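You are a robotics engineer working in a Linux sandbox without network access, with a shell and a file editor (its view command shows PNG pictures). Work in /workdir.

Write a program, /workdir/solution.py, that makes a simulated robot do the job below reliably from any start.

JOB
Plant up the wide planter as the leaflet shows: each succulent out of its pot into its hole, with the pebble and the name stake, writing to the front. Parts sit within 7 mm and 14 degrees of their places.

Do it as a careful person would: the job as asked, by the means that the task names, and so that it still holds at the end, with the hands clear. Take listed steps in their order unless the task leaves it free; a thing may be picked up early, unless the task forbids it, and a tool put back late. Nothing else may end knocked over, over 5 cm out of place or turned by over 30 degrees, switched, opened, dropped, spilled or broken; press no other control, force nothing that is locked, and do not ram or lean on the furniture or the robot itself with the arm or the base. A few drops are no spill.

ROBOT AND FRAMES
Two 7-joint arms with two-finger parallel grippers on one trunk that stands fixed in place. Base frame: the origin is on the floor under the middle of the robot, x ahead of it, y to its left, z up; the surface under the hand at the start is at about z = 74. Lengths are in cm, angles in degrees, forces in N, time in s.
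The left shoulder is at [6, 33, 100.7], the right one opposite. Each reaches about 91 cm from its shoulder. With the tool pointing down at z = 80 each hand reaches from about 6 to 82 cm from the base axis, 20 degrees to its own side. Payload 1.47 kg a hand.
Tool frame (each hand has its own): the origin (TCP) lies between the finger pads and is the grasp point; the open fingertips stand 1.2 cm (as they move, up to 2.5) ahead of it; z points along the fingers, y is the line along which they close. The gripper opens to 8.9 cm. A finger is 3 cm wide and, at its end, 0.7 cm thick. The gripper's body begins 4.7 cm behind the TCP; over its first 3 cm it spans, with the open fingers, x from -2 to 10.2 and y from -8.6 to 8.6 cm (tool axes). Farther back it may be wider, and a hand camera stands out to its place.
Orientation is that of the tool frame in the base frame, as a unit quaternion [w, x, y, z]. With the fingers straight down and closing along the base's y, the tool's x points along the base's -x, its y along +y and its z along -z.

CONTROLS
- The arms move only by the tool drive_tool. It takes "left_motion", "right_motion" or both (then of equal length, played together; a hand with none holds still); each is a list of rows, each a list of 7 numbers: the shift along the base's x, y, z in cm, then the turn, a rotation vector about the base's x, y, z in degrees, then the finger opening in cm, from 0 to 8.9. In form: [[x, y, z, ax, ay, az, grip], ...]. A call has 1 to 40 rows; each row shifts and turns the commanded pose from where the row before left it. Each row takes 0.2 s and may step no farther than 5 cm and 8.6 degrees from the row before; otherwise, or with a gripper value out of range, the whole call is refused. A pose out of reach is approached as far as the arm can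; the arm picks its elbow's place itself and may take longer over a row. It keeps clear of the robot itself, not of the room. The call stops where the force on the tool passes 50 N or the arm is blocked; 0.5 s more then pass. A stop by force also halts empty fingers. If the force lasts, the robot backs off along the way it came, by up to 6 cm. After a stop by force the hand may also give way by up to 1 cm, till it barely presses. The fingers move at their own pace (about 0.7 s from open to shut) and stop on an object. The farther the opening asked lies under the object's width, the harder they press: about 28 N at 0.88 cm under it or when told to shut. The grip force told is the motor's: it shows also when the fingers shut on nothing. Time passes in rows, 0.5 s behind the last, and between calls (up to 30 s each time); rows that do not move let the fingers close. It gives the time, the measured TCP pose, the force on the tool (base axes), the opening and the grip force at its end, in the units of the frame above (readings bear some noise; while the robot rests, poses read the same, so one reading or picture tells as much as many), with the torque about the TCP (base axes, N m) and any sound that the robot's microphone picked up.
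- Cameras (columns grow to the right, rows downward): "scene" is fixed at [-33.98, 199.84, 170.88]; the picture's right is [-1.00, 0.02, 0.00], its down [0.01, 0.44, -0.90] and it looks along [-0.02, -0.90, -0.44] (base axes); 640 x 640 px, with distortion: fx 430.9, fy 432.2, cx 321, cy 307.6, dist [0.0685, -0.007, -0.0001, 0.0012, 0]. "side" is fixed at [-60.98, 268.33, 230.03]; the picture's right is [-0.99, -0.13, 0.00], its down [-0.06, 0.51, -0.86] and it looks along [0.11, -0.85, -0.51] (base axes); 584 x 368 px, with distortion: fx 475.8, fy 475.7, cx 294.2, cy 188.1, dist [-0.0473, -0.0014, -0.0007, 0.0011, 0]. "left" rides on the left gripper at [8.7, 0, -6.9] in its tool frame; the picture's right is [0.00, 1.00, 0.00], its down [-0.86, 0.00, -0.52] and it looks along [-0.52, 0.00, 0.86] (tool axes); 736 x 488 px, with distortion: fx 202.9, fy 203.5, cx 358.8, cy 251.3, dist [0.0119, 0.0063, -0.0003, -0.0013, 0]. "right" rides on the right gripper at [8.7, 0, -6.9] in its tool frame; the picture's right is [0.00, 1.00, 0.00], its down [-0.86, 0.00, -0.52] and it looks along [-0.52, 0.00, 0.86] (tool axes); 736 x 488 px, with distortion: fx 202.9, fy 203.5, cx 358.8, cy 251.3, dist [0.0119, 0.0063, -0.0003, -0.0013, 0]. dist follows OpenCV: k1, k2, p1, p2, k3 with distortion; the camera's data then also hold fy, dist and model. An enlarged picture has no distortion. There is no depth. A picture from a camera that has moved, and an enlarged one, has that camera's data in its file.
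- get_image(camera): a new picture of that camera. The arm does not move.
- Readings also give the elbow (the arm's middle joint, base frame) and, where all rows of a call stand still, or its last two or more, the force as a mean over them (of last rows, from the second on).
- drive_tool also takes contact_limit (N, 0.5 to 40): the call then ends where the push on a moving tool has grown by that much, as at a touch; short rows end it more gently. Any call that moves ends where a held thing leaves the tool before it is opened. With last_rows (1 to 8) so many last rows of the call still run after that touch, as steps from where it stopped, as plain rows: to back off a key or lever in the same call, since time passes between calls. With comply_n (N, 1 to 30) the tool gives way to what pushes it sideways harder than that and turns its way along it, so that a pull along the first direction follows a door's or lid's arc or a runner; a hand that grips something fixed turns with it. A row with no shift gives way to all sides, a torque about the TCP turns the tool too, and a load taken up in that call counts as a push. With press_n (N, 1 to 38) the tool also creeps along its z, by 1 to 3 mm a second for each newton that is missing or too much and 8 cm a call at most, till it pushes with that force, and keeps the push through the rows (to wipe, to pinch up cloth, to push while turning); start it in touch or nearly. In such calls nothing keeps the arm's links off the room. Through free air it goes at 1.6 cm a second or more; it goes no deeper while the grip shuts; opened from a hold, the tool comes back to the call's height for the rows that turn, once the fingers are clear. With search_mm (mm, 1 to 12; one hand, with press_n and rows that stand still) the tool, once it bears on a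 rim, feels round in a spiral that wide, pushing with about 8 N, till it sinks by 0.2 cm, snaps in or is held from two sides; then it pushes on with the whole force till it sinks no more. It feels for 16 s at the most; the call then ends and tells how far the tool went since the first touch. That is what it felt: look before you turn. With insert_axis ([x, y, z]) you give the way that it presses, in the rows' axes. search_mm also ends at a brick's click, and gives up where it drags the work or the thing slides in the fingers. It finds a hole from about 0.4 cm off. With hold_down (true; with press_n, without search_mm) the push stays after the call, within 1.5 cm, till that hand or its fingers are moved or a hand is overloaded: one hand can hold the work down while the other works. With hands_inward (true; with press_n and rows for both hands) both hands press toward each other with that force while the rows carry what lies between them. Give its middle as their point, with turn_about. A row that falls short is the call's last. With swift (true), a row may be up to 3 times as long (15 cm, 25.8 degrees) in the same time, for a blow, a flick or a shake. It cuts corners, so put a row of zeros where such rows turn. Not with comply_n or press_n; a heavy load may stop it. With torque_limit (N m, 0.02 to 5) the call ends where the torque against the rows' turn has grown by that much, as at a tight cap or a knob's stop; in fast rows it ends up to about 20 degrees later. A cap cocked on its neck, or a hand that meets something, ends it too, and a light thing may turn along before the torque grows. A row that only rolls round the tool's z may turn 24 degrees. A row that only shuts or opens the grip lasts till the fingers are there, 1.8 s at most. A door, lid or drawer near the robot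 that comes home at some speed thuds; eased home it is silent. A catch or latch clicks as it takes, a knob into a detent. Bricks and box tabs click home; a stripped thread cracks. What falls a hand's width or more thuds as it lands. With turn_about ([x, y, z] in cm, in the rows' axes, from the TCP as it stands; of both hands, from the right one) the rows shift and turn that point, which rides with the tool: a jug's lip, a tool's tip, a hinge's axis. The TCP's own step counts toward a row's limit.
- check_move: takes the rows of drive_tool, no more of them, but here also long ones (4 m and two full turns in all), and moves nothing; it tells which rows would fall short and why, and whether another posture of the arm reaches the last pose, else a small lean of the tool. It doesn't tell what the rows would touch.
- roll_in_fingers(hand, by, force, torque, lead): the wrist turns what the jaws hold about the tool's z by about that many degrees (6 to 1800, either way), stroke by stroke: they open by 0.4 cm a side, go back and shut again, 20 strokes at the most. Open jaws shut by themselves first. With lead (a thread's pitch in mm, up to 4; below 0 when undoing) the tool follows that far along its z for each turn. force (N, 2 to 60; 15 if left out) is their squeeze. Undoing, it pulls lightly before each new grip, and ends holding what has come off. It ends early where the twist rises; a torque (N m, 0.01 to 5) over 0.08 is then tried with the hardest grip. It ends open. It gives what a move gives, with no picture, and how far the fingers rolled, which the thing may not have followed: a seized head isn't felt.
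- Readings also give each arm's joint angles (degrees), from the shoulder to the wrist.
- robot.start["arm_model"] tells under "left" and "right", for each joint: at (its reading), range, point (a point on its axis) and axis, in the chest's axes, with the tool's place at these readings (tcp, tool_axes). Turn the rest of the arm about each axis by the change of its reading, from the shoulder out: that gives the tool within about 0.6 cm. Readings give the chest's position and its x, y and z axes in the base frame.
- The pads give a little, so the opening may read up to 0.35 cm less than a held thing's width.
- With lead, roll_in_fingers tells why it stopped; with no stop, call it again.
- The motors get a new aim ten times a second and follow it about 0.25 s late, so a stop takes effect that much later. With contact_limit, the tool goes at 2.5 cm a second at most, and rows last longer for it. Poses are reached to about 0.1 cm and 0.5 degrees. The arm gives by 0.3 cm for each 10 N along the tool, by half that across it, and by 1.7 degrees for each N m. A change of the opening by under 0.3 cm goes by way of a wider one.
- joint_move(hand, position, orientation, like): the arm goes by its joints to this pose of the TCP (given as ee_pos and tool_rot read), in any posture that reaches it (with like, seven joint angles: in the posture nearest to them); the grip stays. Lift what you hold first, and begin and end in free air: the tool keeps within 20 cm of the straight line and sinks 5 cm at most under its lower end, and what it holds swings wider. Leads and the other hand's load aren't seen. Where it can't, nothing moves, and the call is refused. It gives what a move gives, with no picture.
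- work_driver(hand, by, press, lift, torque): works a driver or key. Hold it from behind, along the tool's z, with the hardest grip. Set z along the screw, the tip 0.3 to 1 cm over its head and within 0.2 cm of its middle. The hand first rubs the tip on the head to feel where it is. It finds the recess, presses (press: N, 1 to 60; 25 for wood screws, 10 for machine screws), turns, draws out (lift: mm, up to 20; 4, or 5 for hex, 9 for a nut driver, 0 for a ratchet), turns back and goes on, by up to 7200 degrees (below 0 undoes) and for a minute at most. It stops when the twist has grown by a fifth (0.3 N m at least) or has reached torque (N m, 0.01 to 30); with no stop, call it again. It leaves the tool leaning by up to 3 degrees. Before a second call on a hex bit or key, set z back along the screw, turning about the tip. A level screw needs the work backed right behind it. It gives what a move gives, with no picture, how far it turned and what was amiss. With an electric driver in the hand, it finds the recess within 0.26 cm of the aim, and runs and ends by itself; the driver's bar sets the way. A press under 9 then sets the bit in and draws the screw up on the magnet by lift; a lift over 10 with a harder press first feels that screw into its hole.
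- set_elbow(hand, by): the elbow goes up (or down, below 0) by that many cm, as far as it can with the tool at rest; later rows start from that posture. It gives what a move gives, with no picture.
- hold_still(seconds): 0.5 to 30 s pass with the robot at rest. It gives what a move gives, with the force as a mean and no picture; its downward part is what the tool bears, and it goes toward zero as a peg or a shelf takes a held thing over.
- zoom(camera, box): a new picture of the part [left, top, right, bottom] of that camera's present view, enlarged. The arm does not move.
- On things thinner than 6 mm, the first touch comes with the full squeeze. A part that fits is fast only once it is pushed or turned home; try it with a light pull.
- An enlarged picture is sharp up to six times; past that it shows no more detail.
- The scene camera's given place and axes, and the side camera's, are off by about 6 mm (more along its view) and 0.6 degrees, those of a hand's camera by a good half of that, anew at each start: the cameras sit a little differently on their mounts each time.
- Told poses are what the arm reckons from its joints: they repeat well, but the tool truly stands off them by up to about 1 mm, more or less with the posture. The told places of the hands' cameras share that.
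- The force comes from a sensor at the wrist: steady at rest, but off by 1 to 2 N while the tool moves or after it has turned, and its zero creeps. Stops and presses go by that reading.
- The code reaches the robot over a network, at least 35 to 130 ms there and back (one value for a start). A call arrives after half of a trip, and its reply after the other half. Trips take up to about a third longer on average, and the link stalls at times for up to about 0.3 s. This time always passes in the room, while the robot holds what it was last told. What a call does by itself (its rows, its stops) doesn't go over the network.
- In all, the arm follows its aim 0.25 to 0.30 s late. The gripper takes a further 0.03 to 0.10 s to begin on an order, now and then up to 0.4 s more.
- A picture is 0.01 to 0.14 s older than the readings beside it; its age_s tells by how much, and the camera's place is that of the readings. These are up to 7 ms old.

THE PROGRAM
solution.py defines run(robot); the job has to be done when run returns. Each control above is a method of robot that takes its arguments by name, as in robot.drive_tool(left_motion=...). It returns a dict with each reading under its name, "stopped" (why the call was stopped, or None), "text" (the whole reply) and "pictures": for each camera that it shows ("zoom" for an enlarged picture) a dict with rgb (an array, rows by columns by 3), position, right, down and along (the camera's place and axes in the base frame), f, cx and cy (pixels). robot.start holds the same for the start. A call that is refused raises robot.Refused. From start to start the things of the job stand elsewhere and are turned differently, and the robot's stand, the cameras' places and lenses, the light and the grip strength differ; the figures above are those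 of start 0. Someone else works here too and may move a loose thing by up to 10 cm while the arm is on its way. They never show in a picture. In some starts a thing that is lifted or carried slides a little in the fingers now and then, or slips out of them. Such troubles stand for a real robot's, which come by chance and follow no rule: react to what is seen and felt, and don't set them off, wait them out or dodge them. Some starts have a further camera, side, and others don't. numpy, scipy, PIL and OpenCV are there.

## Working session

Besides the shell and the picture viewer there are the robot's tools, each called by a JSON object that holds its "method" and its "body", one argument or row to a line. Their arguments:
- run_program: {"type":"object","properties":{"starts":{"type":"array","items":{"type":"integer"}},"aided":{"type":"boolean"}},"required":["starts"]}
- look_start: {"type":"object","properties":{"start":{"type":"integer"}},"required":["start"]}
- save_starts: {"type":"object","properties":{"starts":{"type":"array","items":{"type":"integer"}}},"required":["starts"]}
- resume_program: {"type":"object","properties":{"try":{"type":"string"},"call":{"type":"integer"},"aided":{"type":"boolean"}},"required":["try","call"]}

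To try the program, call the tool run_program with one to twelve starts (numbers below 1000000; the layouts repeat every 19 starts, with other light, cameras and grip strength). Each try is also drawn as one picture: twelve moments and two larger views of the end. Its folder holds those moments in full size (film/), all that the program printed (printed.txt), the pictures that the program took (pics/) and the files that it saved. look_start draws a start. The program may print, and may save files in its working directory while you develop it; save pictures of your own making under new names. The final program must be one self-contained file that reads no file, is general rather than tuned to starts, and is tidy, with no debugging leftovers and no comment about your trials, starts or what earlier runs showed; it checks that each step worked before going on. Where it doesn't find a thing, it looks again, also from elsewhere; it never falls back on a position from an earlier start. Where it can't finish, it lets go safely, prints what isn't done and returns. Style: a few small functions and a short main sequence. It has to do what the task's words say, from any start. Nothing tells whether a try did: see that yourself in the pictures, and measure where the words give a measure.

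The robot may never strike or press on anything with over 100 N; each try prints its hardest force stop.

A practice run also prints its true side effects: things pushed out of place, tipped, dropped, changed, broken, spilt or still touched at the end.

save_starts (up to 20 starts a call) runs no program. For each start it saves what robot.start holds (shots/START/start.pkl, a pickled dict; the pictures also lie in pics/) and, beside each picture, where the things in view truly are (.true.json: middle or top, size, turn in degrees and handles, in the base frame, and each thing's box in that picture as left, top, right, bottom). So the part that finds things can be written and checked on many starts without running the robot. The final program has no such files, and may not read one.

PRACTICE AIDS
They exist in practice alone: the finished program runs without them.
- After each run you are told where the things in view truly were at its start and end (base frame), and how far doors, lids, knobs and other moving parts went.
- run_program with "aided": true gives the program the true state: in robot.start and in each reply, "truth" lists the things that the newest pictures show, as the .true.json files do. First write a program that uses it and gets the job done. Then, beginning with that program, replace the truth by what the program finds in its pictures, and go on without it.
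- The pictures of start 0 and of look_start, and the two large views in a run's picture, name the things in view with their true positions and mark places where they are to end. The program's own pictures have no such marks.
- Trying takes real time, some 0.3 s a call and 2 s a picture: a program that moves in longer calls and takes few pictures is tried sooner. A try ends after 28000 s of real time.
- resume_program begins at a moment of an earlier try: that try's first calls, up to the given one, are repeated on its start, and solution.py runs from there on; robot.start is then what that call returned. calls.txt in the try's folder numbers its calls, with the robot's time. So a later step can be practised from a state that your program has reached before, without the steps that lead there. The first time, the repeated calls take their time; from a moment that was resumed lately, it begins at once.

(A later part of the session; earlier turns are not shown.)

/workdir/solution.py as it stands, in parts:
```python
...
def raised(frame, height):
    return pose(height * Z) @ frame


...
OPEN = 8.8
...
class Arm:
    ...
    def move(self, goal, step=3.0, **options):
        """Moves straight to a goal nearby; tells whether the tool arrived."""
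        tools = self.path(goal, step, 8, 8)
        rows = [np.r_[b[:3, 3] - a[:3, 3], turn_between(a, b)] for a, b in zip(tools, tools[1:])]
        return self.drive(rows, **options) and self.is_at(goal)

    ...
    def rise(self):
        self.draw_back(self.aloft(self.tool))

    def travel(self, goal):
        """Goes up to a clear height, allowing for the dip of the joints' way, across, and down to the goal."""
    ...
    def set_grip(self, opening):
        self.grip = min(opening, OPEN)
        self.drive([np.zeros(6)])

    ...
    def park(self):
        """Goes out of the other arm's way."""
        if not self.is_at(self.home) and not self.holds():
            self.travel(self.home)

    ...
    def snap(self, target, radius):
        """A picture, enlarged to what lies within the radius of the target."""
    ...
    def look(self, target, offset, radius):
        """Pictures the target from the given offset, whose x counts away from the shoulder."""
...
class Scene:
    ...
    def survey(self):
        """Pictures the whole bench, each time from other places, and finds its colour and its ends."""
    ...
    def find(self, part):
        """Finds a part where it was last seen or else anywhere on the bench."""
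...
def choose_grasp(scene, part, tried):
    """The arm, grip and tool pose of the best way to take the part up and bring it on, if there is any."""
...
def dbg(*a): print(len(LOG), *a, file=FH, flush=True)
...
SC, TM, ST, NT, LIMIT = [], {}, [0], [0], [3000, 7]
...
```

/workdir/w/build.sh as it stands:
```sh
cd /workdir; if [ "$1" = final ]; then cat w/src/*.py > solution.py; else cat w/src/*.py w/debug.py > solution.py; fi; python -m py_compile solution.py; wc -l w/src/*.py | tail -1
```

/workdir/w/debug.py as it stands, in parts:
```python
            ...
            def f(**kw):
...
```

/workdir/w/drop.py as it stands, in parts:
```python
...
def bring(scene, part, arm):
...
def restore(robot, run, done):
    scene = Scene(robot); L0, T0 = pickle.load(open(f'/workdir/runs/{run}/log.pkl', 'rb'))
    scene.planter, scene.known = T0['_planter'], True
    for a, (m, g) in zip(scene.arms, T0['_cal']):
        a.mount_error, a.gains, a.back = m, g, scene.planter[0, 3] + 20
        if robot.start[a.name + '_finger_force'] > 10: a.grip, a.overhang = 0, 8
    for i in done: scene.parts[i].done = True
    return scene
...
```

{"method": "run_program", "body": {
  "starts": [260,261,262,263,264,265,266,267]
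}}

```text
start 260: the program ran to its end; ended at 754 s after 387 calls; force stops 0; side effects: none; picture: runs/058_start260/film.png
truly, at the start (base frame, cm): white ghost plant middle [63.9, 40.8, 79.4], turned -90.0 degrees; coppertone sedum middle [71.0, 35.4, 78.2], turned 165.0 degrees; purple aeonium middle [55.1, 52.1, 76.3], turned 172.0 degrees; dwarf aloe middle [46.9, 35.7, 78.6], turned 129.0 degrees; pink echeveria middle [43.0, -32.5, 76.3], turned 80.0 degrees; blue chalk senecio middle [61.9, -37.1, 78.5], turned -56.0 degrees; golden sedum middle [46.7, -14.0, 78.2], turned 78.0 degrees; name stake middle [55.2, -29.5, 79.7], turned -90.0 degrees; river pebble middle [53.1, -24.5, 76.0], turned 174.0 degrees; golden sedum nursery pot middle [55.0, -14.5, 77.8], turned -90.0 degrees; dwarf aloe nursery pot middle [54.9, 31.7, 77.8], turned -90.0 degrees; pink echeveria nursery pot middle [64.0, -14.5, 77.8], turned -90.0 degrees; three-pot board middle [59.5, -21.5, 75.7], turned -90.0 degrees; purple aeonium nursery pot middle [54.9, 40.7, 77.8], turned -90.0 degrees; blue chalk senecio nursery pot middle [64.0, -23.5, 77.8], turned -90.0 degrees; coppertone sedum nursery pot middle [63.9, 31.7, 77.8], turned -90.0 degrees
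truly, at the end (base frame, cm): white ghost plant middle [59.6, 1.1, 80.4], turned -180.0 degrees; coppertone sedum middle [52.7, 5.0, 80.4], turned 3.0 degrees; purple aeonium middle [65.7, 5.0, 80.4], turned -1.0 degrees; dwarf aloe middle [59.4, 8.7, 80.8], turned 180.0 degrees; pink echeveria middle [52.9, 12.2, 80.4], turned -91.0 degrees; blue chalk senecio middle [66.0, 12.1, 80.7], turned 91.0 degrees; golden sedum middle [59.3, 15.5, 80.4], turned 1.0 degrees; name stake middle [70.4, 8.6, 82.4], turned -90.0 degrees; river pebble middle [48.9, 8.6, 81.2], turned -179.0 degrees; purple aeonium nursery pot middle [54.9, 40.7, 77.8], turned -90.0 degrees; dwarf aloe nursery pot middle [54.9, 31.7, 77.8], turned -90.0 degrees; four-pot board middle [59.4, 36.2, 75.1], turned -90.0 degrees; white ghost plant nursery pot middle [63.9, 40.7, 77.8], turned -90.0 degrees; coppertone sedum nursery pot middle [63.9, 31.7, 77.8], turned -90.0 degrees; golden sedum nursery pot middle [55.0, -14.5, 77.8], turned -90.0 degrees; three-pot board middle [59.5, -21.5, 75.7], turned -90.0 degrees
river pebble: the fingers did not get hold of it
All parts are in place.

start 261: the program ran to its end; ended at 690 s after 358 calls; force stops 0; side effects: none; picture: runs/058_start261/film.png
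truly, at the start (base frame, cm): white ghost plant middle [74.0, 25.7, 79.4], turned -90.0 degrees; coppertone sedum middle [57.9, 28.2, 78.2], turned -18.0 degrees; purple aeonium middle [68.7, 32.9, 78.2], turned 1.0 degrees; dwarf aloe middle [67.1, 9.8, 78.6], turned -89.0 degrees; pink echeveria middle [79.2, -45.7, 79.1], turned -134.0 degrees; blue chalk senecio middle [58.3, -24.9, 78.5], turned -78.0 degrees; golden sedum middle [56.8, -47.4, 78.2], turned 70.0 degrees; name stake middle [66.1, -44.0, 79.7], turned -89.0 degrees; river pebble middle [65.7, -37.5, 76.0], turned -89.0 degrees; dwarf aloe nursery pot middle [65.0, 16.5, 77.8], turned -90.0 degrees; golden sedum nursery pot middle [65.6, -29.0, 77.8], turned -89.0 degrees; purple aeonium nursery pot middle [65.0, 25.5, 77.8], turned -90.0 degrees
truly, at the end (base frame, cm): white ghost plant middle [69.6, -13.9, 80.4], turned -179.0 degrees; coppertone sedum middle [62.7, -10.1, 80.4], turned 2.0 degrees; purple aeonium middle [76.2, -9.9, 80.4], turned -89.0 degrees; dwarf aloe middle [69.7, -6.3, 80.8], turned -90.0 degrees; pink echeveria middle [63.0, -2.7, 80.4], turned -87.0 degrees; blue chalk senecio middle [76.0, -2.8, 80.7], turned -90.0 degrees; golden sedum middle [69.5, 0.8, 80.4], turned 177.0 degrees; name stake middle [80.3, -6.4, 82.4], turned -90.0 degrees; river pebble middle [58.8, -6.5, 81.2], turned -178.0 degrees; golden sedum nursery pot middle [65.6, -29.0, 77.8], turned -89.0 degrees; purple aeonium nursery pot middle [65.0, 25.5, 77.8], turned -90.0 degrees
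All parts are in place.

start 262: the program ran to its end; ended at 737 s after 395 calls; force stops 0; side effects: bowl pot pink tipped; bowl pot gold tipped; bowl pot pink was pushed out of place; bowl pot gold was pushed out of place; bowl pot chalk was pushed out of place; picture: runs/058_start262/film.png
truly, at the start (base frame, cm): white ghost plant middle [74.0, 40.7, 79.4], turned -90.0 degrees; coppertone sedum middle [82.7, 34.4, 78.2], turned -147.0 degrees; purple aeonium middle [55.1, 30.7, 78.2], turned 69.0 degrees; dwarf aloe middle [65.0, 31.5, 79.8], turned -90.0 degrees; pink echeveria middle [57.6, -30.7, 78.2], turned -64.0 degrees; blue chalk senecio middle [72.3, -36.2, 78.5], turned 119.0 degrees; golden sedum middle [54.3, -19.1, 76.2], turned 171.0 degrees; name stake middle [65.2, -29.5, 79.7], turned -90.0 degrees; river pebble middle [65.0, -23.0, 76.0], turned -90.0 degrees; golden sedum nursery pot middle [65.0, -14.5, 77.8], turned -90.0 degrees
truly, at the end (base frame, cm): white ghost plant middle [69.6, 1.2, 80.4], turned -88.0 degrees; coppertone sedum middle [63.0, 4.8, 80.4], turned -179.0 degrees; purple aeonium middle [75.7, 4.8, 80.4], turned 1.0 degrees; dwarf aloe middle [69.5, 8.4, 80.8], turned -179.0 degrees; pink echeveria middle [62.6, 11.9, 80.4], turned 92.0 degrees; blue chalk senecio middle [75.8, 12.3, 80.7], turned 180.0 degrees; golden sedum middle [69.4, 15.7, 80.4], turned -8.0 degrees; name stake middle [80.1, 8.6, 82.4], turned -90.0 degrees; river pebble middle [58.8, 8.5, 81.2], turned -175.0 degrees; purple aeonium nursery pot middle [65.0, 40.5, 77.8], turned -90.0 degrees; three-pot board middle [56.1, -20.1, 75.7], turned -146.0 degrees; dwarf aloe nursery pot middle [65.0, 31.5,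 77.8], turned -90.0 degrees
river pebble: the fingers did not get hold of it
river pebble: the fingers met something
All parts are in place.

start 263: the program ran to its end; ended at 637 s after 346 calls; force stops 0; side effects: none; picture: runs/058_start263/film.png
truly, at the start (base frame, cm): white ghost plant middle [69.0, 35.7, 79.4], turned -90.0 degrees; coppertone sedum middle [50.1, 37.0, 78.2], turned 25.0 degrees; purple aeonium middle [51.0, 21.5, 78.2], turned -83.0 degrees; dwarf aloe middle [59.8, 44.8, 78.6], turned -163.0 degrees; pink echeveria middle [47.9, -42.7, 76.4], turned -72.0 degrees; blue chalk senecio middle [62.7, -42.0, 78.5], turned 178.0 degrees; golden sedum middle [53.0, -16.4, 78.2], turned -116.0 degrees; name stake middle [59.7, -33.6, 79.7], turned -93.0 degrees; river pebble middle [59.8, -27.1, 76.0], turned -93.0 degrees; golden sedum nursery pot middle [60.2, -18.6, 77.8], turned -93.0 degrees; dwarf aloe nursery pot middle [60.0, 26.5, 77.8], turned -90.0 degrees; three-pot board middle [64.3, -25.8, 75.7], turned -93.0 degrees; pink echeveria nursery pot middle [69.2, -19.1, 77.8], turned -93.0 degrees; blue chalk senecio nursery pot middle [68.7, -28.1, 77.8], turned -93.0 degrees; purple aeonium nursery pot middle [60.0, 35.5, 77.8], turned -90.0 degrees; wide planter middle [64.5, 3.5, 77.9], turned -90.0 degrees
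truly, at the end (base frame, cm): white ghost plant middle [64.4, -3.8, 80.4], turned -90.0 degrees; coppertone sedum middle [57.6, 0.0, 80.4], turned 90.0 degrees; purple aeonium middle [71.2, 0.3, 80.4], turned -90.0 degrees; dwarf aloe middle [64.6, 3.4, 80.8], turned -89.0 degrees; pink echeveria middle [57.7, 6.9, 80.4], turned 89.0 degrees; blue chalk senecio middle [70.9, 7.1, 80.7], turned -90.0 degrees; golden sedum middle [64.5, 10.9, 80.4], turned -177.0 degrees; name stake middle [75.1, 3.5, 82.4], turned -89.0 degrees; river pebble middle [53.9, 3.5, 81.2], turned 176.0 degrees; purple aeonium nursery pot middle [60.0, 35.5, 77.8], turned -90.0 degrees; dwarf aloe nursery pot middle [60.0, 26.5, 77.8], turned -90.0 degrees; golden sedum nursery pot middle [60.2, -18.6, 77.8], turned -93.0 degrees; four-pot board middle [64.5, 31.0, 75.1], turned -90.0 degrees
All parts are in place.

start 264: the program ran to its end; ended at 902 s after 476 calls; force stops 0; side effects: none; picture: runs/058_start264/film.png
truly, at the start (base frame, cm): white ghost plant middle [69.5, 35.9, 79.4], turned -88.0 degrees; coppertone sedum middle [59.4, 45.1, 78.2], turned 20.0 degrees; purple aeonium middle [50.0, 32.1, 78.2], turned 93.0 degrees; dwarf aloe middle [50.8, 22.0, 78.6], turned -105.0 degrees; pink echeveria middle [50.3, -31.3, 78.2], turned 20.0 degrees; blue chalk senecio middle [53.6, -40.9, 78.5], turned -27.0 degrees; golden sedum middle [52.6, -16.9, 78.2], turned -88.0 degrees; name stake middle [60.2, -34.5, 79.7], turned -90.0 degrees; river pebble middle [60.0, -28.0, 76.0], turned -90.0 degrees; golden sedum nursery pot middle [60.0, -19.5, 77.8], turned -90.0 degrees; pink echeveria nursery pot middle [69.0, -19.5, 77.8], turned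 -90.0 degrees; three-pot board middle [64.5, -26.5, 75.7], turned -90.0 degrees; blue chalk senecio nursery pot middle [69.0, -28.5, 77.8], turned -90.0 degrees; dwarf aloe nursery pot middle [60.9, 26.3, 77.8], turned -88.0 degrees; wide planter middle [64.5, 3.5, 77.9], turned -90.0 degrees; purple aeonium nursery pot middle [60.5, 35.3, 77.8], turned -88.0 degrees
truly, at the end (base frame, cm): white ghost plant middle [64.3, -3.9, 80.4], turned -90.0 degrees; coppertone sedum middle [57.7, 0.0, 80.4], turned 92.0 degrees; purple aeonium middle [70.9, 0.0, 80.4], turned 1.0 degrees; dwarf aloe middle [64.6, 3.4, 80.8], turned -88.0 degrees; pink echeveria middle [57.6, 7.2, 80.4], turned -1.0 degrees; blue chalk senecio middle [71.2, 7.0, 80.7], turned 89.0 degrees; golden sedum middle [64.4, 10.9, 80.4], turned -87.0 degrees; name stake middle [74.9, 3.5, 82.4], turned -90.0 degrees; river pebble middle [53.9, 3.5, 81.2], turned 1.0 degrees; purple aeonium nursery pot middle [60.6, 35.3, 77.8], turned -88.0 degrees; dwarf aloe nursery pot middle [61.0, 26.3, 77.8], turned -88.0 degrees; golden sedum nursery pot middle [60.0, -19.5, 77.8], turned -90.0 degrees
purple aeonium: it left the fingers
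pink echeveria: it left the fingers
All parts are in place.

start 265: the program ran to its end; ended at 703 s after 379 calls; force stops 0; side effects: none; picture: runs/058_start265/film.png
truly, at the start (base frame, cm): white ghost plant middle [64.0, 25.7, 79.4], turned -90.0 degrees; coppertone sedum middle [72.9, 20.2, 78.2], turned -96.0 degrees; purple aeonium middle [56.2, 34.1, 78.2], turned 162.0 degrees; dwarf aloe middle [48.0, 16.5, 78.6], turned 145.0 degrees; pink echeveria middle [72.2, -42.7, 78.2], turned 165.0 degrees; blue chalk senecio middle [72.8, -26.7, 78.5], turned 74.0 degrees; golden sedum middle [63.0, -46.3, 79.1], turned -24.0 degrees; name stake middle [55.2, -44.5, 79.7], turned -90.0 degrees; river pebble middle [55.0, -38.0, 76.0], turned -90.0 degrees; dwarf aloe nursery pot middle [55.0, 16.5, 77.8], turned -90.0 degrees; purple aeonium nursery pot middle [55.0, 25.5, 77.8], turned -90.0 degrees; coppertone sedum nursery pot middle [64.0, 16.5, 77.8], turned -90.0 degrees; four-pot board middle [59.5, 21.0, 75.1], turned -90.0 degrees; white ghost plant nursery pot middle [64.0, 25.5, 77.8], turned -90.0 degrees; wide planter middle [59.5, -6.5, 77.9], turned -90.0 degrees
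truly, at the end (base frame, cm): white ghost plant middle [59.4, -13.8, 80.4], turned -90.0 degrees; coppertone sedum middle [53.2, -9.9, 80.4], turned -90.0 degrees; purple aeonium middle [66.2, -10.1, 80.4], turned 177.0 degrees; dwarf aloe middle [59.5, -6.5, 80.8], turned -87.0 degrees; pink echeveria middle [52.5, -2.9, 80.4], turned 89.0 degrees; blue chalk senecio middle [66.0, -2.6, 80.7], turned 90.0 degrees; golden sedum middle [59.5, 1.0, 80.4], turned 179.0 degrees; name stake middle [70.0, -6.3, 82.4], turned -90.0 degrees; river pebble middle [48.9, -6.4, 81.2], turned -151.0 degrees; golden sedum nursery pot middle [55.0, -29.5, 77.8], turned -90.0 degrees; purple aeonium nursery pot middle [55.0, 25.5, 77.8], turned -90.0 degrees; three-pot board middle [59.5, -36.5, 75.7], turned -90.0 degrees; blue chalk senecio nursery pot middle [64.0, -38.5, 77.8], turned -90.0 degrees; dwarf aloe nursery pot middle [55.0, 16.5, 77.8], turned -90.0 degrees; pink echeveria nursery pot middle [64.0, -29.5, 77.8], turned -90.0 degrees; white ghost plant nursery pot middle [64.0, 25.4, 77.8], turned -90.0 degrees
All parts are in place.

start 266: the program ran to its end; ended at 643 s after 345 calls; force stops 0; side effects: none; picture: runs/058_start266/film.png
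truly, at the start (base frame, cm): white ghost plant middle [64.2, 24.8, 79.4], turned -89.0 degrees; coppertone sedum middle [45.3, 19.5, 78.2], turned -105.0 degrees; purple aeonium middle [45.6, 11.9, 78.2], turned -94.0 degrees; dwarf aloe middle [72.9, 19.7, 78.6], turned 90.0 degrees; pink echeveria middle [43.6, -40.2, 76.4], turned -83.0 degrees; blue chalk senecio middle [63.9, -38.6, 79.7], turned -90.0 degrees; golden sedum middle [60.5, -46.1, 79.1], turned 161.0 degrees; name stake middle [55.2, -44.5, 79.7], turned -90.0 degrees; river pebble middle [55.0, -38.0, 76.0], turned -90.0 degrees; wide planter middle [59.5, -6.5, 77.9], turned -90.0 degrees; dwarf aloe nursery pot middle [55.4, 15.5, 77.8], turned -89.0 degrees; golden sedum nursery pot middle [55.0, -29.5, 77.8], turned -90.0 degrees; coppertone sedum nursery pot middle [64.4, 15.7, 77.8], turned -89.0 degrees; purple aeonium nursery pot middle [55.3, 24.5, 77.8], turned -89.0 degrees; four-pot board middle [59.9, 20.1, 75.1], turned -89.0 degrees; white ghost plant nursery pot middle [64.2, 24.7, 77.8], turned -89.0 degrees
truly, at the end (base frame, cm): white ghost plant middle [59.4, -13.7, 80.4], turned 1.0 degrees; coppertone sedum middle [53.1, -10.1, 80.4], turned -89.0 degrees; purple aeonium middle [66.2, -9.7, 80.4], turned -89.0 degrees; dwarf aloe middle [59.7, -6.3, 80.8], turned 0.0 degrees; pink echeveria middle [52.6, -3.3, 80.4], turned 90.0 degrees; blue chalk senecio middle [65.9, -2.9, 80.7], turned 0.0 degrees; golden sedum middle [59.3, 1.0, 80.4], turned -86.0 degrees; name stake middle [70.0, -6.4, 82.4], turned -91.0 degrees; river pebble middle [48.8, -6.6, 81.2], turned 0.0 degrees; golden sedum nursery pot middle [55.0, -29.5, 77.8], turned -90.0 degrees; purple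 aeonium nursery pot middle [55.3, 24.5, 77.8], turned -89.0 degrees; three-pot board middle [59.5, -36.5, 75.7], turned -90.0 degrees; blue chalk senecio nursery pot middle [64.0, -38.5, 77.8], turned -90.0 degrees; dwarf aloe nursery pot middle [55.4, 15.5, 77.8], turned -89.0 degrees; pink echeveria nursery pot middle [64.0, -29.5, 77.8], turned -90.0 degrees; white ghost plant nursery pot middle [64.4, 24.6, 77.8], turned -89.0 degrees
All parts are in place.

start 267: the program ran to its end; ended at 786 s after 419 calls; force stops 0; side effects: none; picture: runs/058_start267/film.png
truly, at the start (base frame, cm): white ghost plant middle [63.1, 34.7, 79.4], turned -91.0 degrees; coppertone sedum middle [71.3, 30.2, 78.2], turned -180.0 degrees; purple aeonium middle [52.3, 44.1, 78.2], turned 83.0 degrees; dwarf aloe middle [43.1, 18.6, 76.1], turned -62.0 degrees; pink echeveria middle [44.4, -30.8, 76.2], turned 14.0 degrees; blue chalk senecio middle [61.0, -42.1, 78.5], turned 28.0 degrees; golden sedum middle [73.0, -22.0, 78.2], turned 20.0 degrees; name stake middle [55.2, -34.5, 79.7], turned -90.0 degrees; river pebble middle [55.0, -28.0, 76.0], turned -90.0 degrees; golden sedum nursery pot middle [55.0, -19.5, 77.8], turned -90.0 degrees; pink echeveria nursery pot middle [64.0, -19.5, 77.8], turned -90.0 degrees; three-pot board middle [59.5, -26.5, 75.7], turned -90.0 degrees; blue chalk senecio nursery pot middle [64.0, -28.5, 77.8], turned -90.0 degrees; dwarf aloe nursery pot middle [54.0, 25.7, 77.8], turned -91.0 degrees; wide planter middle [59.5, 3.5, 77.9], turned -90.0 degrees; purple aeonium nursery pot middle [54.2, 34.7, 77.8], turned -91.0 degrees
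truly, at the end (base frame, cm): white ghost plant middle [59.5, -3.7, 80.4], turned 1.0 degrees; coppertone sedum middle [53.2, -0.1, 80.4], turned -90.0 degrees; purple aeonium middle [66.1, -0.4, 80.4], turned 92.0 degrees; dwarf aloe middle [59.6, 3.5, 80.8], turned 89.0 degrees; pink echeveria middle [53.3, 7.1, 80.4], turned -89.0 degrees; blue chalk senecio middle [66.1, 7.2, 80.7], turned -177.0 degrees; golden sedum middle [59.5, 10.5, 80.4], turned 2.0 degrees; name stake middle [70.0, 3.5, 82.4], turned -90.0 degrees; river pebble middle [48.8, 3.5, 81.2], turned -15.0 degrees; purple aeonium nursery pot middle [54.2, 34.7, 77.8], turned -91.0 degrees; dwarf aloe nursery pot middle [54.0, 25.7, 77.8], turned -91.0 degrees; golden sedum nursery pot middle [55.0, -19.5, 77.8], turned -90.0 degrees; four-pot board middle [58.6, 30.1, 75.1], turned -91.0 degrees; white ghost plant nursery pot middle [63.3, 34.5, 77.8], turned -91.0 degrees; three-pot board middle [59.5, -26.5, 75.7], turned -90.0 degrees; blue chalk senecio nursery pot middle [64.0, -28.5, 77.8], turned -90.0 degrees
name stake: it sits too askew in the fingers
All parts are in place.
```

```bash
cd /workdir; grep -n -A30 "RIVER" runs/058_start262/dbg.txt | cut -c1-220 | head -50; echo; grep -n -A8 "RIVER" runs/058_start260/dbg.txt | cut -c1-220 | head -30
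```

```text
59:  like 1.8  like 1.8  like 1.871 RIVER  [ 64.87 -23.02  76.03] tilt 0 1.8
60-71   grasp right 2.4 [ 64.8 -23.2  78.1  13.   -7.5   0.  240. ] [0.18]
61-  cover 0.89 72   gripped 0.0
62-72 PRINT river pebble: the fingers did not get hold of it
63:  like 1.6  like 1.6  like 1.676 RIVER  [ 65.28 -26.16  76.27] tilt 0 1.8
64-76   grasp right 2.4 [ 65.1 -26.2  78.2  -0.  -10.    0.  180. ] [0.1]
65-  cover 0.80 77     stop drive_tool 3 [65.22, -26.16, 80.19] ): touch 
66-77 PRINT river pebble: the fingers met something
67:  like 1.6  like 1.6  like 1.681 RIVER  [ 65.27 -26.1   76.15] tilt 0 1.8
68-81   grasp right 2.4 [ 65.3 -26.3  78.2  15.   -0.    0.  270. ] [0.28]
69-  cover 0.87 82   gripped 2.41
70-82   goal [ 58.6   8.5  83.2   0.  -15.    0.  179.9] [1.01]
71-83   rim 0.93
72-83     stop drive_tool 3 [58.69, 8.52, 83.44] ): touch 
73-83   insert True [0.09 0.01 0.21] 0
74-85   seated river  True [ 0.01 -0.05  0.36] [0.78] None
75-  like 6.2  like 6.2  like 6.189 COPPER [82.44 34.52 80.73] tilt 0 1.8
76-89   grasp left 4.6 [ 82.2  34.4  81.6   5.8 -19.1   0.  196.9] [0.95]
77-  cover 0.52 90   gripped 5.03
78-90   goal [ 62.5   4.9  84.   -5.3 -19.3   0.  164.9] [0.55]
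79-91   rim 0.83
80-91     stop drive_tool 3 [62.52, 4.92, 83.91] ): touch 
81-91   insert True [ 0.07  0.02 -0.06] 0
82-93   seated copper True [0.03 0.04 0.25] [0.76] None
83-  like 6.6  like 6.6  like 6.597 PINK E [ 56.8  -36.45  80.75] tilt 0 1.8
84-97   grasp right 4.6 [ 56.8 -36.2  81.7 -19.8  -2.8   0.   98. ] [0.33]
85-  cover 0.80 98   gripped 4.37
86-98   goal [ 62.6  11.8  83.9  17.6 -10.5   0.  239.8] [0.95]
87-99   rim 0.77
88-99     stop drive_tool 3 [62.63, 11.91, 83.83] d): touch 
89-99   insert True [ 0.02  0.09 -0.06] 0
90-101   seated pink e True [-0.03 -0.02  0.33] [0.86] None
91-105   rim 0.88
92-105   seated purple True [ 0.06 -0.28 -0.07] [0.84] None
93-105   seated blue c True [-0.13  0.06  0.17] [0.81] None
94-105   seated white  True [ 0.04 -0.26 -0.01] [0.72] None
95-105   seated dwarf  True [ 0.05 -0.1   0.23] [0.8] None
96-105   seated golden True [ 0.05 -0.06  0.18] [0.81] None
97-105   seated name s False [ 2.32 -0.    0.  ] [0.89 0.91] None

62:  like 1.9  like 1.9  like 1.971 RIVER  [ 52.92 -24.56  76.11] tilt 0 1.8
63-71   grasp right 2.4 [ 52.9 -24.8  78.1  15.   -0.    0.  270. ] [0.18]
64-  cover 0.92 72   gripped 0.0
65-72 PRINT river pebble: the fingers did not get hold of it
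66:  like 1.4  like 1.4  like 1.476 RIVER  [ 58.89 -23.2   76.05] tilt 0 1.8
67-76   grasp right 2.4 [ 58.7 -23.2  78.   -0.  -10.    0.  180. ] [0.75]
68-  cover 0.78 77   gripped 2.4
69-77   goal [ 48.6   8.4  83.3   0.  -10.    0.  180.3] [1.04]
70-78   rim 0.93
71-78     stop drive_tool 3 [48.58, 8.48, 83.32] ): touch 
72-78   insert True [-0.02  0.04  0.07] 0
73-80   seated river  True [0.02 0.08 0.17] [0.78] None
74-  like 5.7  like 5.7  like 5.784 COPPER [70.86 35.55 80.56] tilt 0 1.8
```

View /workdir/runs/058_start262/film.png

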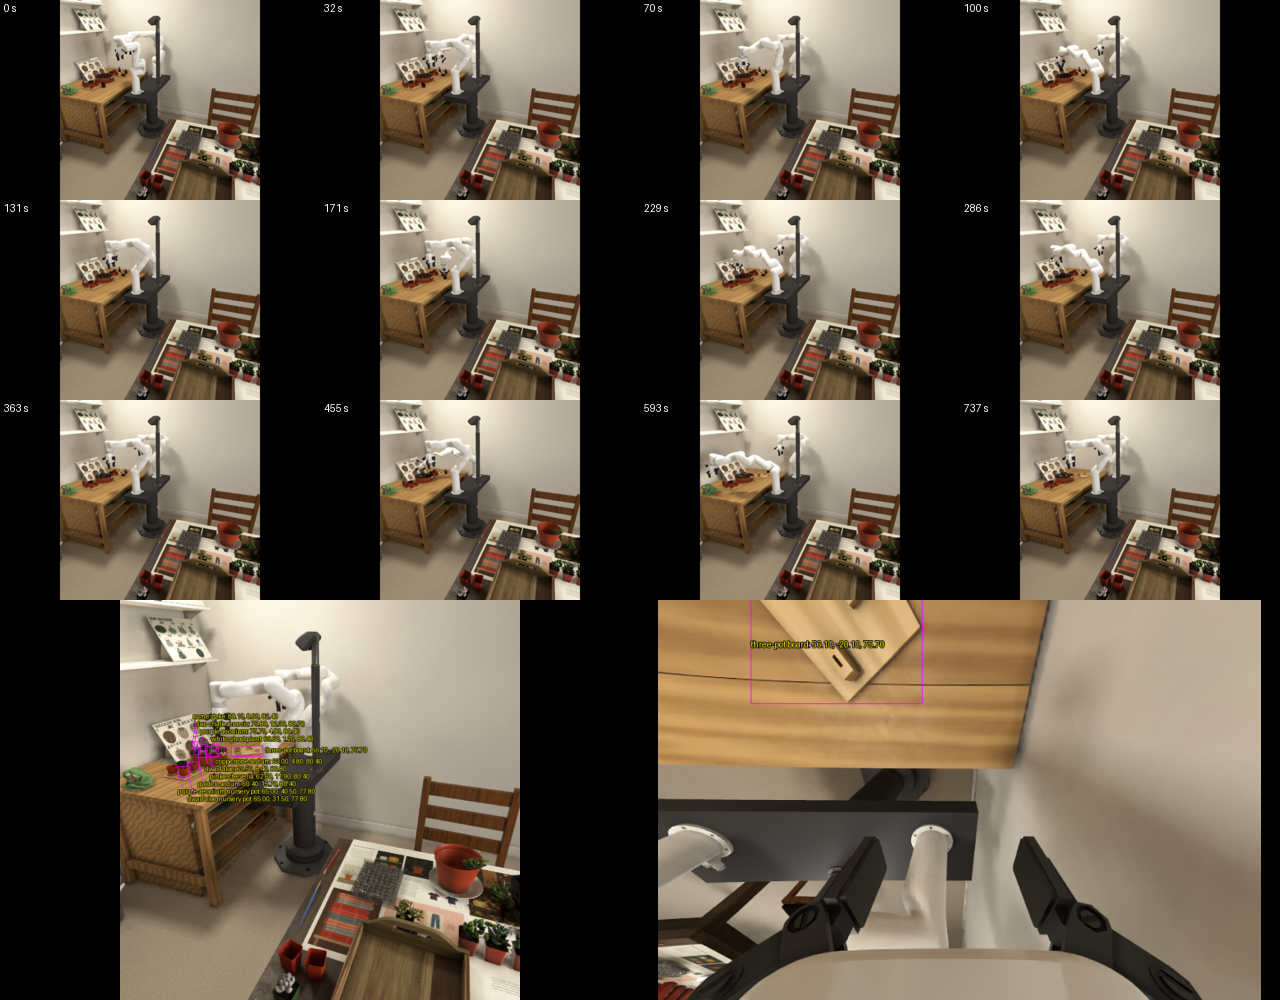

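```bash
cd /workdir && sed -n 45,58p runs/058_start262/dbg.txt | cut -c1-200; sed -n 97,120p runs/058_start262/dbg.txt | cut -c1-200; cat > w/zt.py <<'E'
import sys,glob
from PIL import Image, ImageDraw
run=sys.argv[1]; idx=list(map(int,sys.argv[2:]))
fs=sorted(glob.glob('/workdir/runs/%s/pics/*_zoom.png'%run), key=lambda f:int(f.split('/')[-1].split('_')[0]))
n=len(idx); c=4 if n>6 else 3 if n>4 else 2; w=1600//c if c>2 else 700; h=w*488//736
W=Image.new('RGB',(c*w,((n+c-1)//c)*h))
for i,k in enumerate(idx):
    im=Image.open(fs[k-1]).convert('RGB').resize((w,h)); ImageDraw.Draw(im).text((4,4),'%d %s'%(k,fs[k-1].split('/')[-1]),fill=(0,255,255)); W.paste(im,((i%c)*w,(i//c)*h))
W.save('/tmp/m.png')
E
python w/zt.py 058_start262 70 72 75 77 80 82 94 96
```

```text
57   rim 1.00
57     stop drive_tool 3 [68.39, 16.05, 84.53] ): touch 
57   insert True [-0.01  0.07  0.94] 0
59   seated golden True [ 0.08 -0.05  0.32] [0.81] None
  like 0.3  like 2.563   writing 0.0383
  like 2.5  like 2.563 NAME S [ 65.33 -29.63  83.59] tilt 3 1.8
63   grasp right 4.4 [ 64.7 -29.6  84.3  -0.5 -56.9   0.  179.4] [3.26]
  cover 0.69 64   gripped 4.4
64   goal [ 79.3   8.5  86.8   0.3 -59.7   0.  180. ] [4.61]
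65   rim 0.25
65     stop drive_tool 3 [79.28, 8.55, 87.06] d): touch 
65   insert True [-0.01  0.07  0.24] 0
67   writing 0.0036
67   seated name s True [-0.14  0.01  0.  ] [0.99 0.91] None
105   seated name s False [ 2.32 -0.    0.  ] [0.89 0.91] None
105   seated river  True [-0.1   0.02  0.26] [0.83] None
105   seated copper True [-0.11  0.01  0.3 ] [0.81] None
105   seated pink e True [-0.08 -0.14  0.41] [0.88] None
107   writing 0.0035
107   seated name s True [-0.08 -0.03  0.  ] [0.96 0.89] None
107 PRINT All parts are in place.
107 real 1049 cpu 122 {'joint_move': (155, array([358., 382.])), 'zoom': (107, array([163.,   0.])), 'drive_tool': (79, array([179., 182.])), 'drive_toolc': (54, array([189., 172.]))}
107 elbow {'joint_move': (np.float64(-56.4), 0, array([  64.,  -30.,  -25.,  118.,  -12.,   90., -138.])), 'q3': 24.7, 'drive_tool': (np.float64(-51.4), 27, array([ 48., -28.,   2., 147.,  -7.,  58., 
```

View /tmp/m.png

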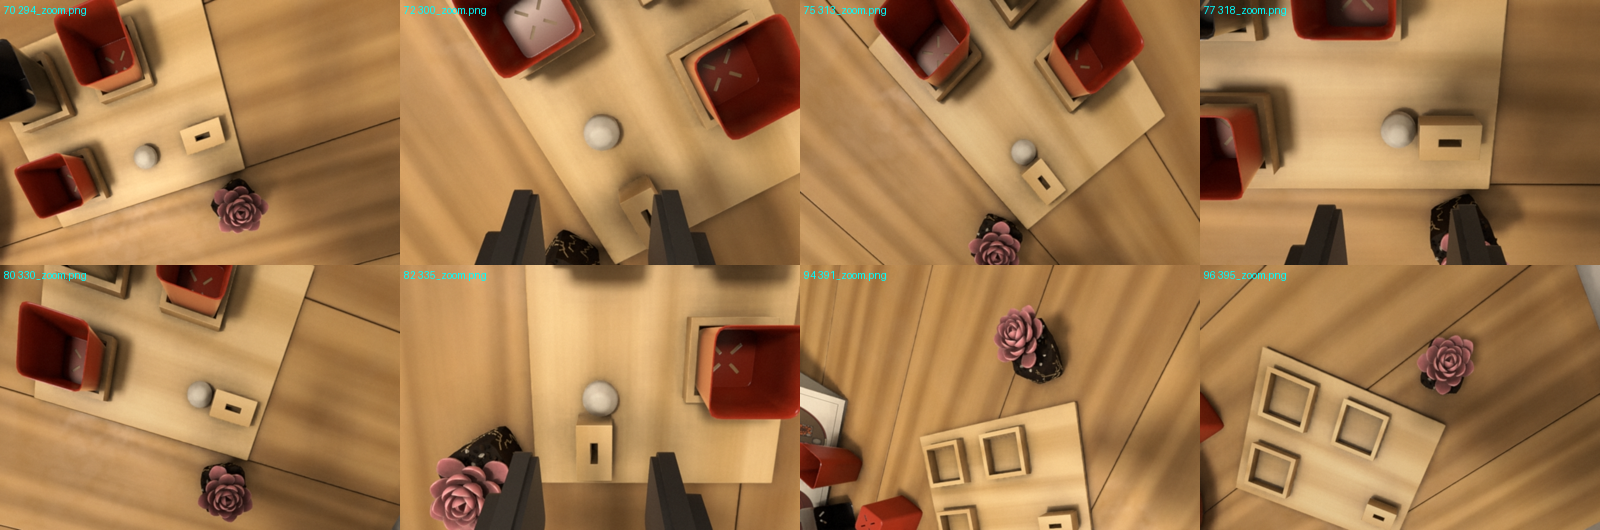

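```bash
cd /workdir && awk '{if($4=="zoom")n++; if(n>=81 && n<=83) print n, $0}' runs/058_start262/calls.txt
```

```text
81 291 539.2 s zoom
81 292 544.6 s drive_tool
81 293 548.0 s joint_move
82 294 548.0 s zoom
82 295 553.4 s drive_tool
82 296 555.4 s drive_tool
82 297 556.6 s drive_tool
82 298 559.2 s drive_tool
82 299 563.0 s joint_move
82 300 565.1 s joint_move
82 301 566.6 s drive_tool
83 302 566.6 s zoom
83 303 569.4 s drive_tool
83 304 571.5 s drive_tool
83 305 572.5 s drive_tool
83 306 574.4 s drive_tool
83 307 576.5 s joint_move
83 308 577.7 s drive_tool
```

```bash
cd /workdir/w && cat > exp10.py <<'E'

LIMIT[:] = 1500, 5
DROP = {}
def _run(robot):
    scene = restore(robot, '058_start262', range(6))
    a = scene.arms[1]; a.grip = 3.4
    def f(tag):
        r = robot.hold_still(seconds=0.5); dbg(tag, r['right_force'], r['right_moment'], r['right_opening'], r['right_ee_pos'])
    f('open'); f('open')
    a.set_grip(0); f('shut'); f('shut')
    for k in range(4):
        a.move(raised(a.tool, 0.5)); f('up')
    dbg(robot.hold_still(seconds=0.5)['text'])
    scene.arms[0].look(a.tool[:3, 3], [-25, 10, 20], 25)
    a.move(raised(a.tool, -2), 0.3); f('down'); a.set_grip(3.4); f('open'); a.rise(); f('risen')
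    a.snap(a.tool[:3, 3] - 15 * Z, 25)
    a.set_grip(OPEN); scene.survey()
    for p in scene.parts[7:]:
        scene.find(p); arm, grip, tool = choose_grasp(scene, p, [])
        arm.other.park(); arm.set_grip(grip.opening); arm.travel(tool); a = arm
        def f(tag):
            r = robot.hold_still(seconds=0.5); dbg(tag, *[r[arm.name + k] for k in ('_force', '_moment', '_opening', '_ee_pos')])
        f('open'); f('open'); a.set_grip(0); f('shut')
        for k in range(3):
            a.move(raised(a.tool, 0.5)); f('up')
        bring(scene, p, arm)
E
sh build.sh; cat drop.py exp10.py >> ../solution.py
```

```text
 1289 total
```

{"method": "resume_program", "body": {
  "try": "058_start262",
  "call": 296,
  "aided": true
}}

```text
start 262: the program ran to its end; ended at 720 s after 105 calls; force stops 0; side effects: none; picture: runs/059_start262/film.png
truly, at the start (base frame, cm): white ghost plant middle [74.0, 40.7, 79.4], turned -90.0 degrees; coppertone sedum middle [82.7, 34.4, 78.2], turned -147.0 degrees; purple aeonium middle [55.1, 30.7, 78.2], turned 69.0 degrees; dwarf aloe middle [65.0, 31.5, 79.8], turned -90.0 degrees; pink echeveria middle [57.6, -30.7, 78.2], turned -64.0 degrees; blue chalk senecio middle [72.3, -36.2, 78.5], turned 119.0 degrees; golden sedum middle [54.3, -19.1, 76.2], turned 171.0 degrees; name stake middle [65.2, -29.5, 79.7], turned -90.0 degrees; river pebble middle [65.0, -23.0, 76.0], turned -90.0 degrees; golden sedum nursery pot middle [65.0, -14.5, 77.8], turned -90.0 degrees
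truly, at the end (base frame, cm): white ghost plant middle [69.6, 1.2, 80.4], turned -88.0 degrees; coppertone sedum middle [63.1, 4.9, 80.4], turned 179.0 degrees; purple aeonium middle [75.7, 4.8, 80.4], turned 1.0 degrees; dwarf aloe middle [69.5, 8.4, 80.8], turned -179.0 degrees; pink echeveria middle [62.7, 12.4, 80.4], turned -1.0 degrees; blue chalk senecio middle [75.8, 12.3, 80.7], turned 180.0 degrees; golden sedum middle [69.4, 15.7, 80.4], turned -8.0 degrees; name stake middle [80.1, 8.6, 82.4], turned -90.0 degrees; river pebble middle [65.3, -26.1, 76.0], turned -86.0 degrees; wide planter middle [69.5, 8.5, 77.9], turned -90.0 degrees; dwarf aloe nursery pot middle [65.0, 31.5, 77.8], turned -90.0 degrees; coppertone sedum nursery pot middle [74.0, 31.5, 77.8], turned -90.0 degrees; golden sedum nursery pot middle [65.2, -14.5, 77.8], turned -90.0 degrees; four-pot board middle [69.5, 36.0, 75.1], turned -90.0 degrees; purple aeonium nursery pot middle [65.0, 40.5, 77.8], turned -90.0 degrees; pink echeveria nursery pot middle [74.2, -14.5, 77.8], turned -90.0 degrees
```

```bash
cd /workdir && d=$(ls -dt runs/* | head -1); echo $d; cut -c1-200 $d/dbg.txt
```

```text
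runs/059_start262
0 open [0.1, -0.2, 0.0] [0.02, 0.02, 0.01] 3.4 [65.29, -26.21, 78.19]
0 open [0.1, -0.2, -0.2] [0.03, 0.02, 0.01] 3.4 [65.29, -26.21, 78.19]
0   gripped 2.41
0 shut [0.4, -0.2, 0.2] [0.0, 0.13, 0.09] 2.41 [65.28, -26.22, 78.19]
0 shut [0.5, 0.0, 0.0] [0.0, -0.15, -0.02] 2.41 [65.29, -26.22, 78.19]
0 up [0.1, 0.2, -2.7] [-0.01, 0.1, 0.07] 2.41 [65.25, -26.22, 78.61]
0 up [0.1, 0.5, -2.8] [-0.01, 0.03, 0.05] 2.41 [65.27, -26.29, 79.23]
0 up [0.1, 0.1, -2.7] [0.01, 0.05, 0.02] 2.41 [65.28, -26.25, 79.68]
0 up [0.2, 0.1, -2.6] [0.08, 0.03, 0.06] 2.41 [65.24, -26.25, 80.23]
0 time: 569.2
left_ee_pos: [33.04, 39.0, 105.71]
left_tool_rot: [0.0, 1.0, -0.001, -0.001]
left_force: [0.2, 0.3, 0.4]
left_mean force: [0.1, 0.2, 0.4]
left_moment: [-0.04, 0.02, -0.01]
left_opening: 8.84
left_finger_force: 0.0
left_joint angles: [-11.8, -39.9, -0.4, 136.4, -0.3, 83.6, -12.2]
left_elbow: [-8.5, 30.0, 126.5]
right_ee_pos: [65.24, -26.25, 80.23]
right_tool_rot: [-0.093, 0.7, 0.702, 0.092]
right_force: [0.1, 0.1, -2.3]
right_mean force: [0.12, 0.22, -2.37]
right_moment: [0.06, 0.02, 0.05]
right_opening: 2.41
right_finger_force: 28.0
right_joint angles: [-0.3, 35.3, 2.7, 96.8, 18.1, 49.0, -100.3]
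right_elbow: [27.21, -32.91, 121.6]
chest position: [0.01, 0.01, 100.7]
chest axes: [[1.0, 0.0, 0.0], [0.0, 1.0, 0.0], [0.0, 0.0, 1.0]]
1 down [0.0, -0.2, -0.5] [-0.02, 0.14, -0.01] 2.41 [65.27, -26.27, 78.21]
1 open [0.1, -0.1, 0.1] [0.0, 0.01, 0.0] 3.4 [65.26, -26.27, 78.21]
1 risen [0.3, -0.1, -0.1] [0.01, 0.04, 0.01] 3.4 [65.28, -26.25, 91.94]
8 survey ends [np.float64(70.0), np.float64(-52.0)] [array([0.97, 1.  , 1.06]), array([0.97, 1.  , 1.08])]
  like 6.3  like 6.3  like 6.212 COPPER [82.4 34.6 80.7] err [-0.32  0.15 -0.15] tilt 0/0 yaw 0 1.8
12   grasp left 4.6 [ 82.1  34.5  81.6   6.2 -19.    0.  198. ] [0.95]
12 open [-0.2, 0.2, 0.3] [-0.03, -0.01, -0.01] 6.85 [82.17, 34.31, 81.59]
12 open [-0.1, -0.1, 0.3] [-0.01, 0.0, 0.0] 6.85 [82.17, 34.31, 81.59]
12   gripped 5.07
12 shut [-0.3, 0.3, 0.2] [-0.04, -0.02, -0.01] 5.07 [82.17, 34.3, 81.61]
12 up [0.0, 0.2, -0.3] [-0.04, 0.01, -0.01] 5.07 [82.12, 34.33, 82.09]
12 up [-0.6, 0.0, -0.4] [-0.01, -0.07, -0.01] 5.07 [82.13, 34.32, 82.59]
12 up [-0.3, 0.2, -0.4] [-0.03, -0.03, -0.02] 5.07 [82.12, 34.33, 83.07]
12   goal [ 62.5   4.9  85.4  -5.1 -19.3   0.  164.8] [0.47]
13   rim 0.81
13   insert True [ 0.03  0.02 -0.5 ] 0
  like 5.7  like 5.7  like 5.617 PINK E [ 57.4 -31.1  80.6] err [-0.21 -0.38 -0.25] tilt 0/0 yaw -2 1.8
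17   grasp right 4.6 [ 57.2 -30.9  81.5 -15.5 -12.7   0.  129.4] [0.33]
17 open [-0.1, 0.3, 0.0] [-0.05, -0.01, -0.01] 6.77 [57.18, -30.84, 81.51]
17 open [0.0, 0.2, 0.0] [-0.04, 0.0, 0.0] 6.77 [57.18, -30.84, 81.5]
17   gripped 5.25
17 shut [0.0, 0.1, 0.0] [-0.03, -0.01, 0.0] 5.25 [57.21, -30.83, 81.53]
17 up [-0.1, 0.0, -0.7] [0.0, -0.01, 0.0] 5.25 [57.17, -30.85, 81.95]
17 up [0.0, 0.1, -0.8] [-0.03, 0.0, -0.02] 5.25 [57.17, -30.87, 82.5]
17 up [0.1, 0.2, -0.8] [-0.04, 0.0, -0.02] 5.25 [57.16, -30.88, 83.02]
17   goal [ 62.6  12.   85.4   5.1 -19.2   0.  195. ] [0.43]
18   rim 0.81
18   insert True [-0.04 -0.08 -0.61] 0
18 real 261 cpu 24 {'hold_still': (24, array([ 38., 581.])), 'drive_tool': (25, array([60., 44.])), 'joint_move': (30, array([77., 66.])), 'zoom': (18, array([27.,  0.])), 'drive_toolc': (6, array([37
18 elbow {'hold_still': (np.float64(-48.1), 1, array([ -1.,  26.,   3.,  91.,  16.,  63., -96.])), 'q3': 10.9, 'drive_tool': (np.float64(-49.5), 17, array([ -8.,  13.,  -0., 100.,   7.,  68.,  56.])),
```

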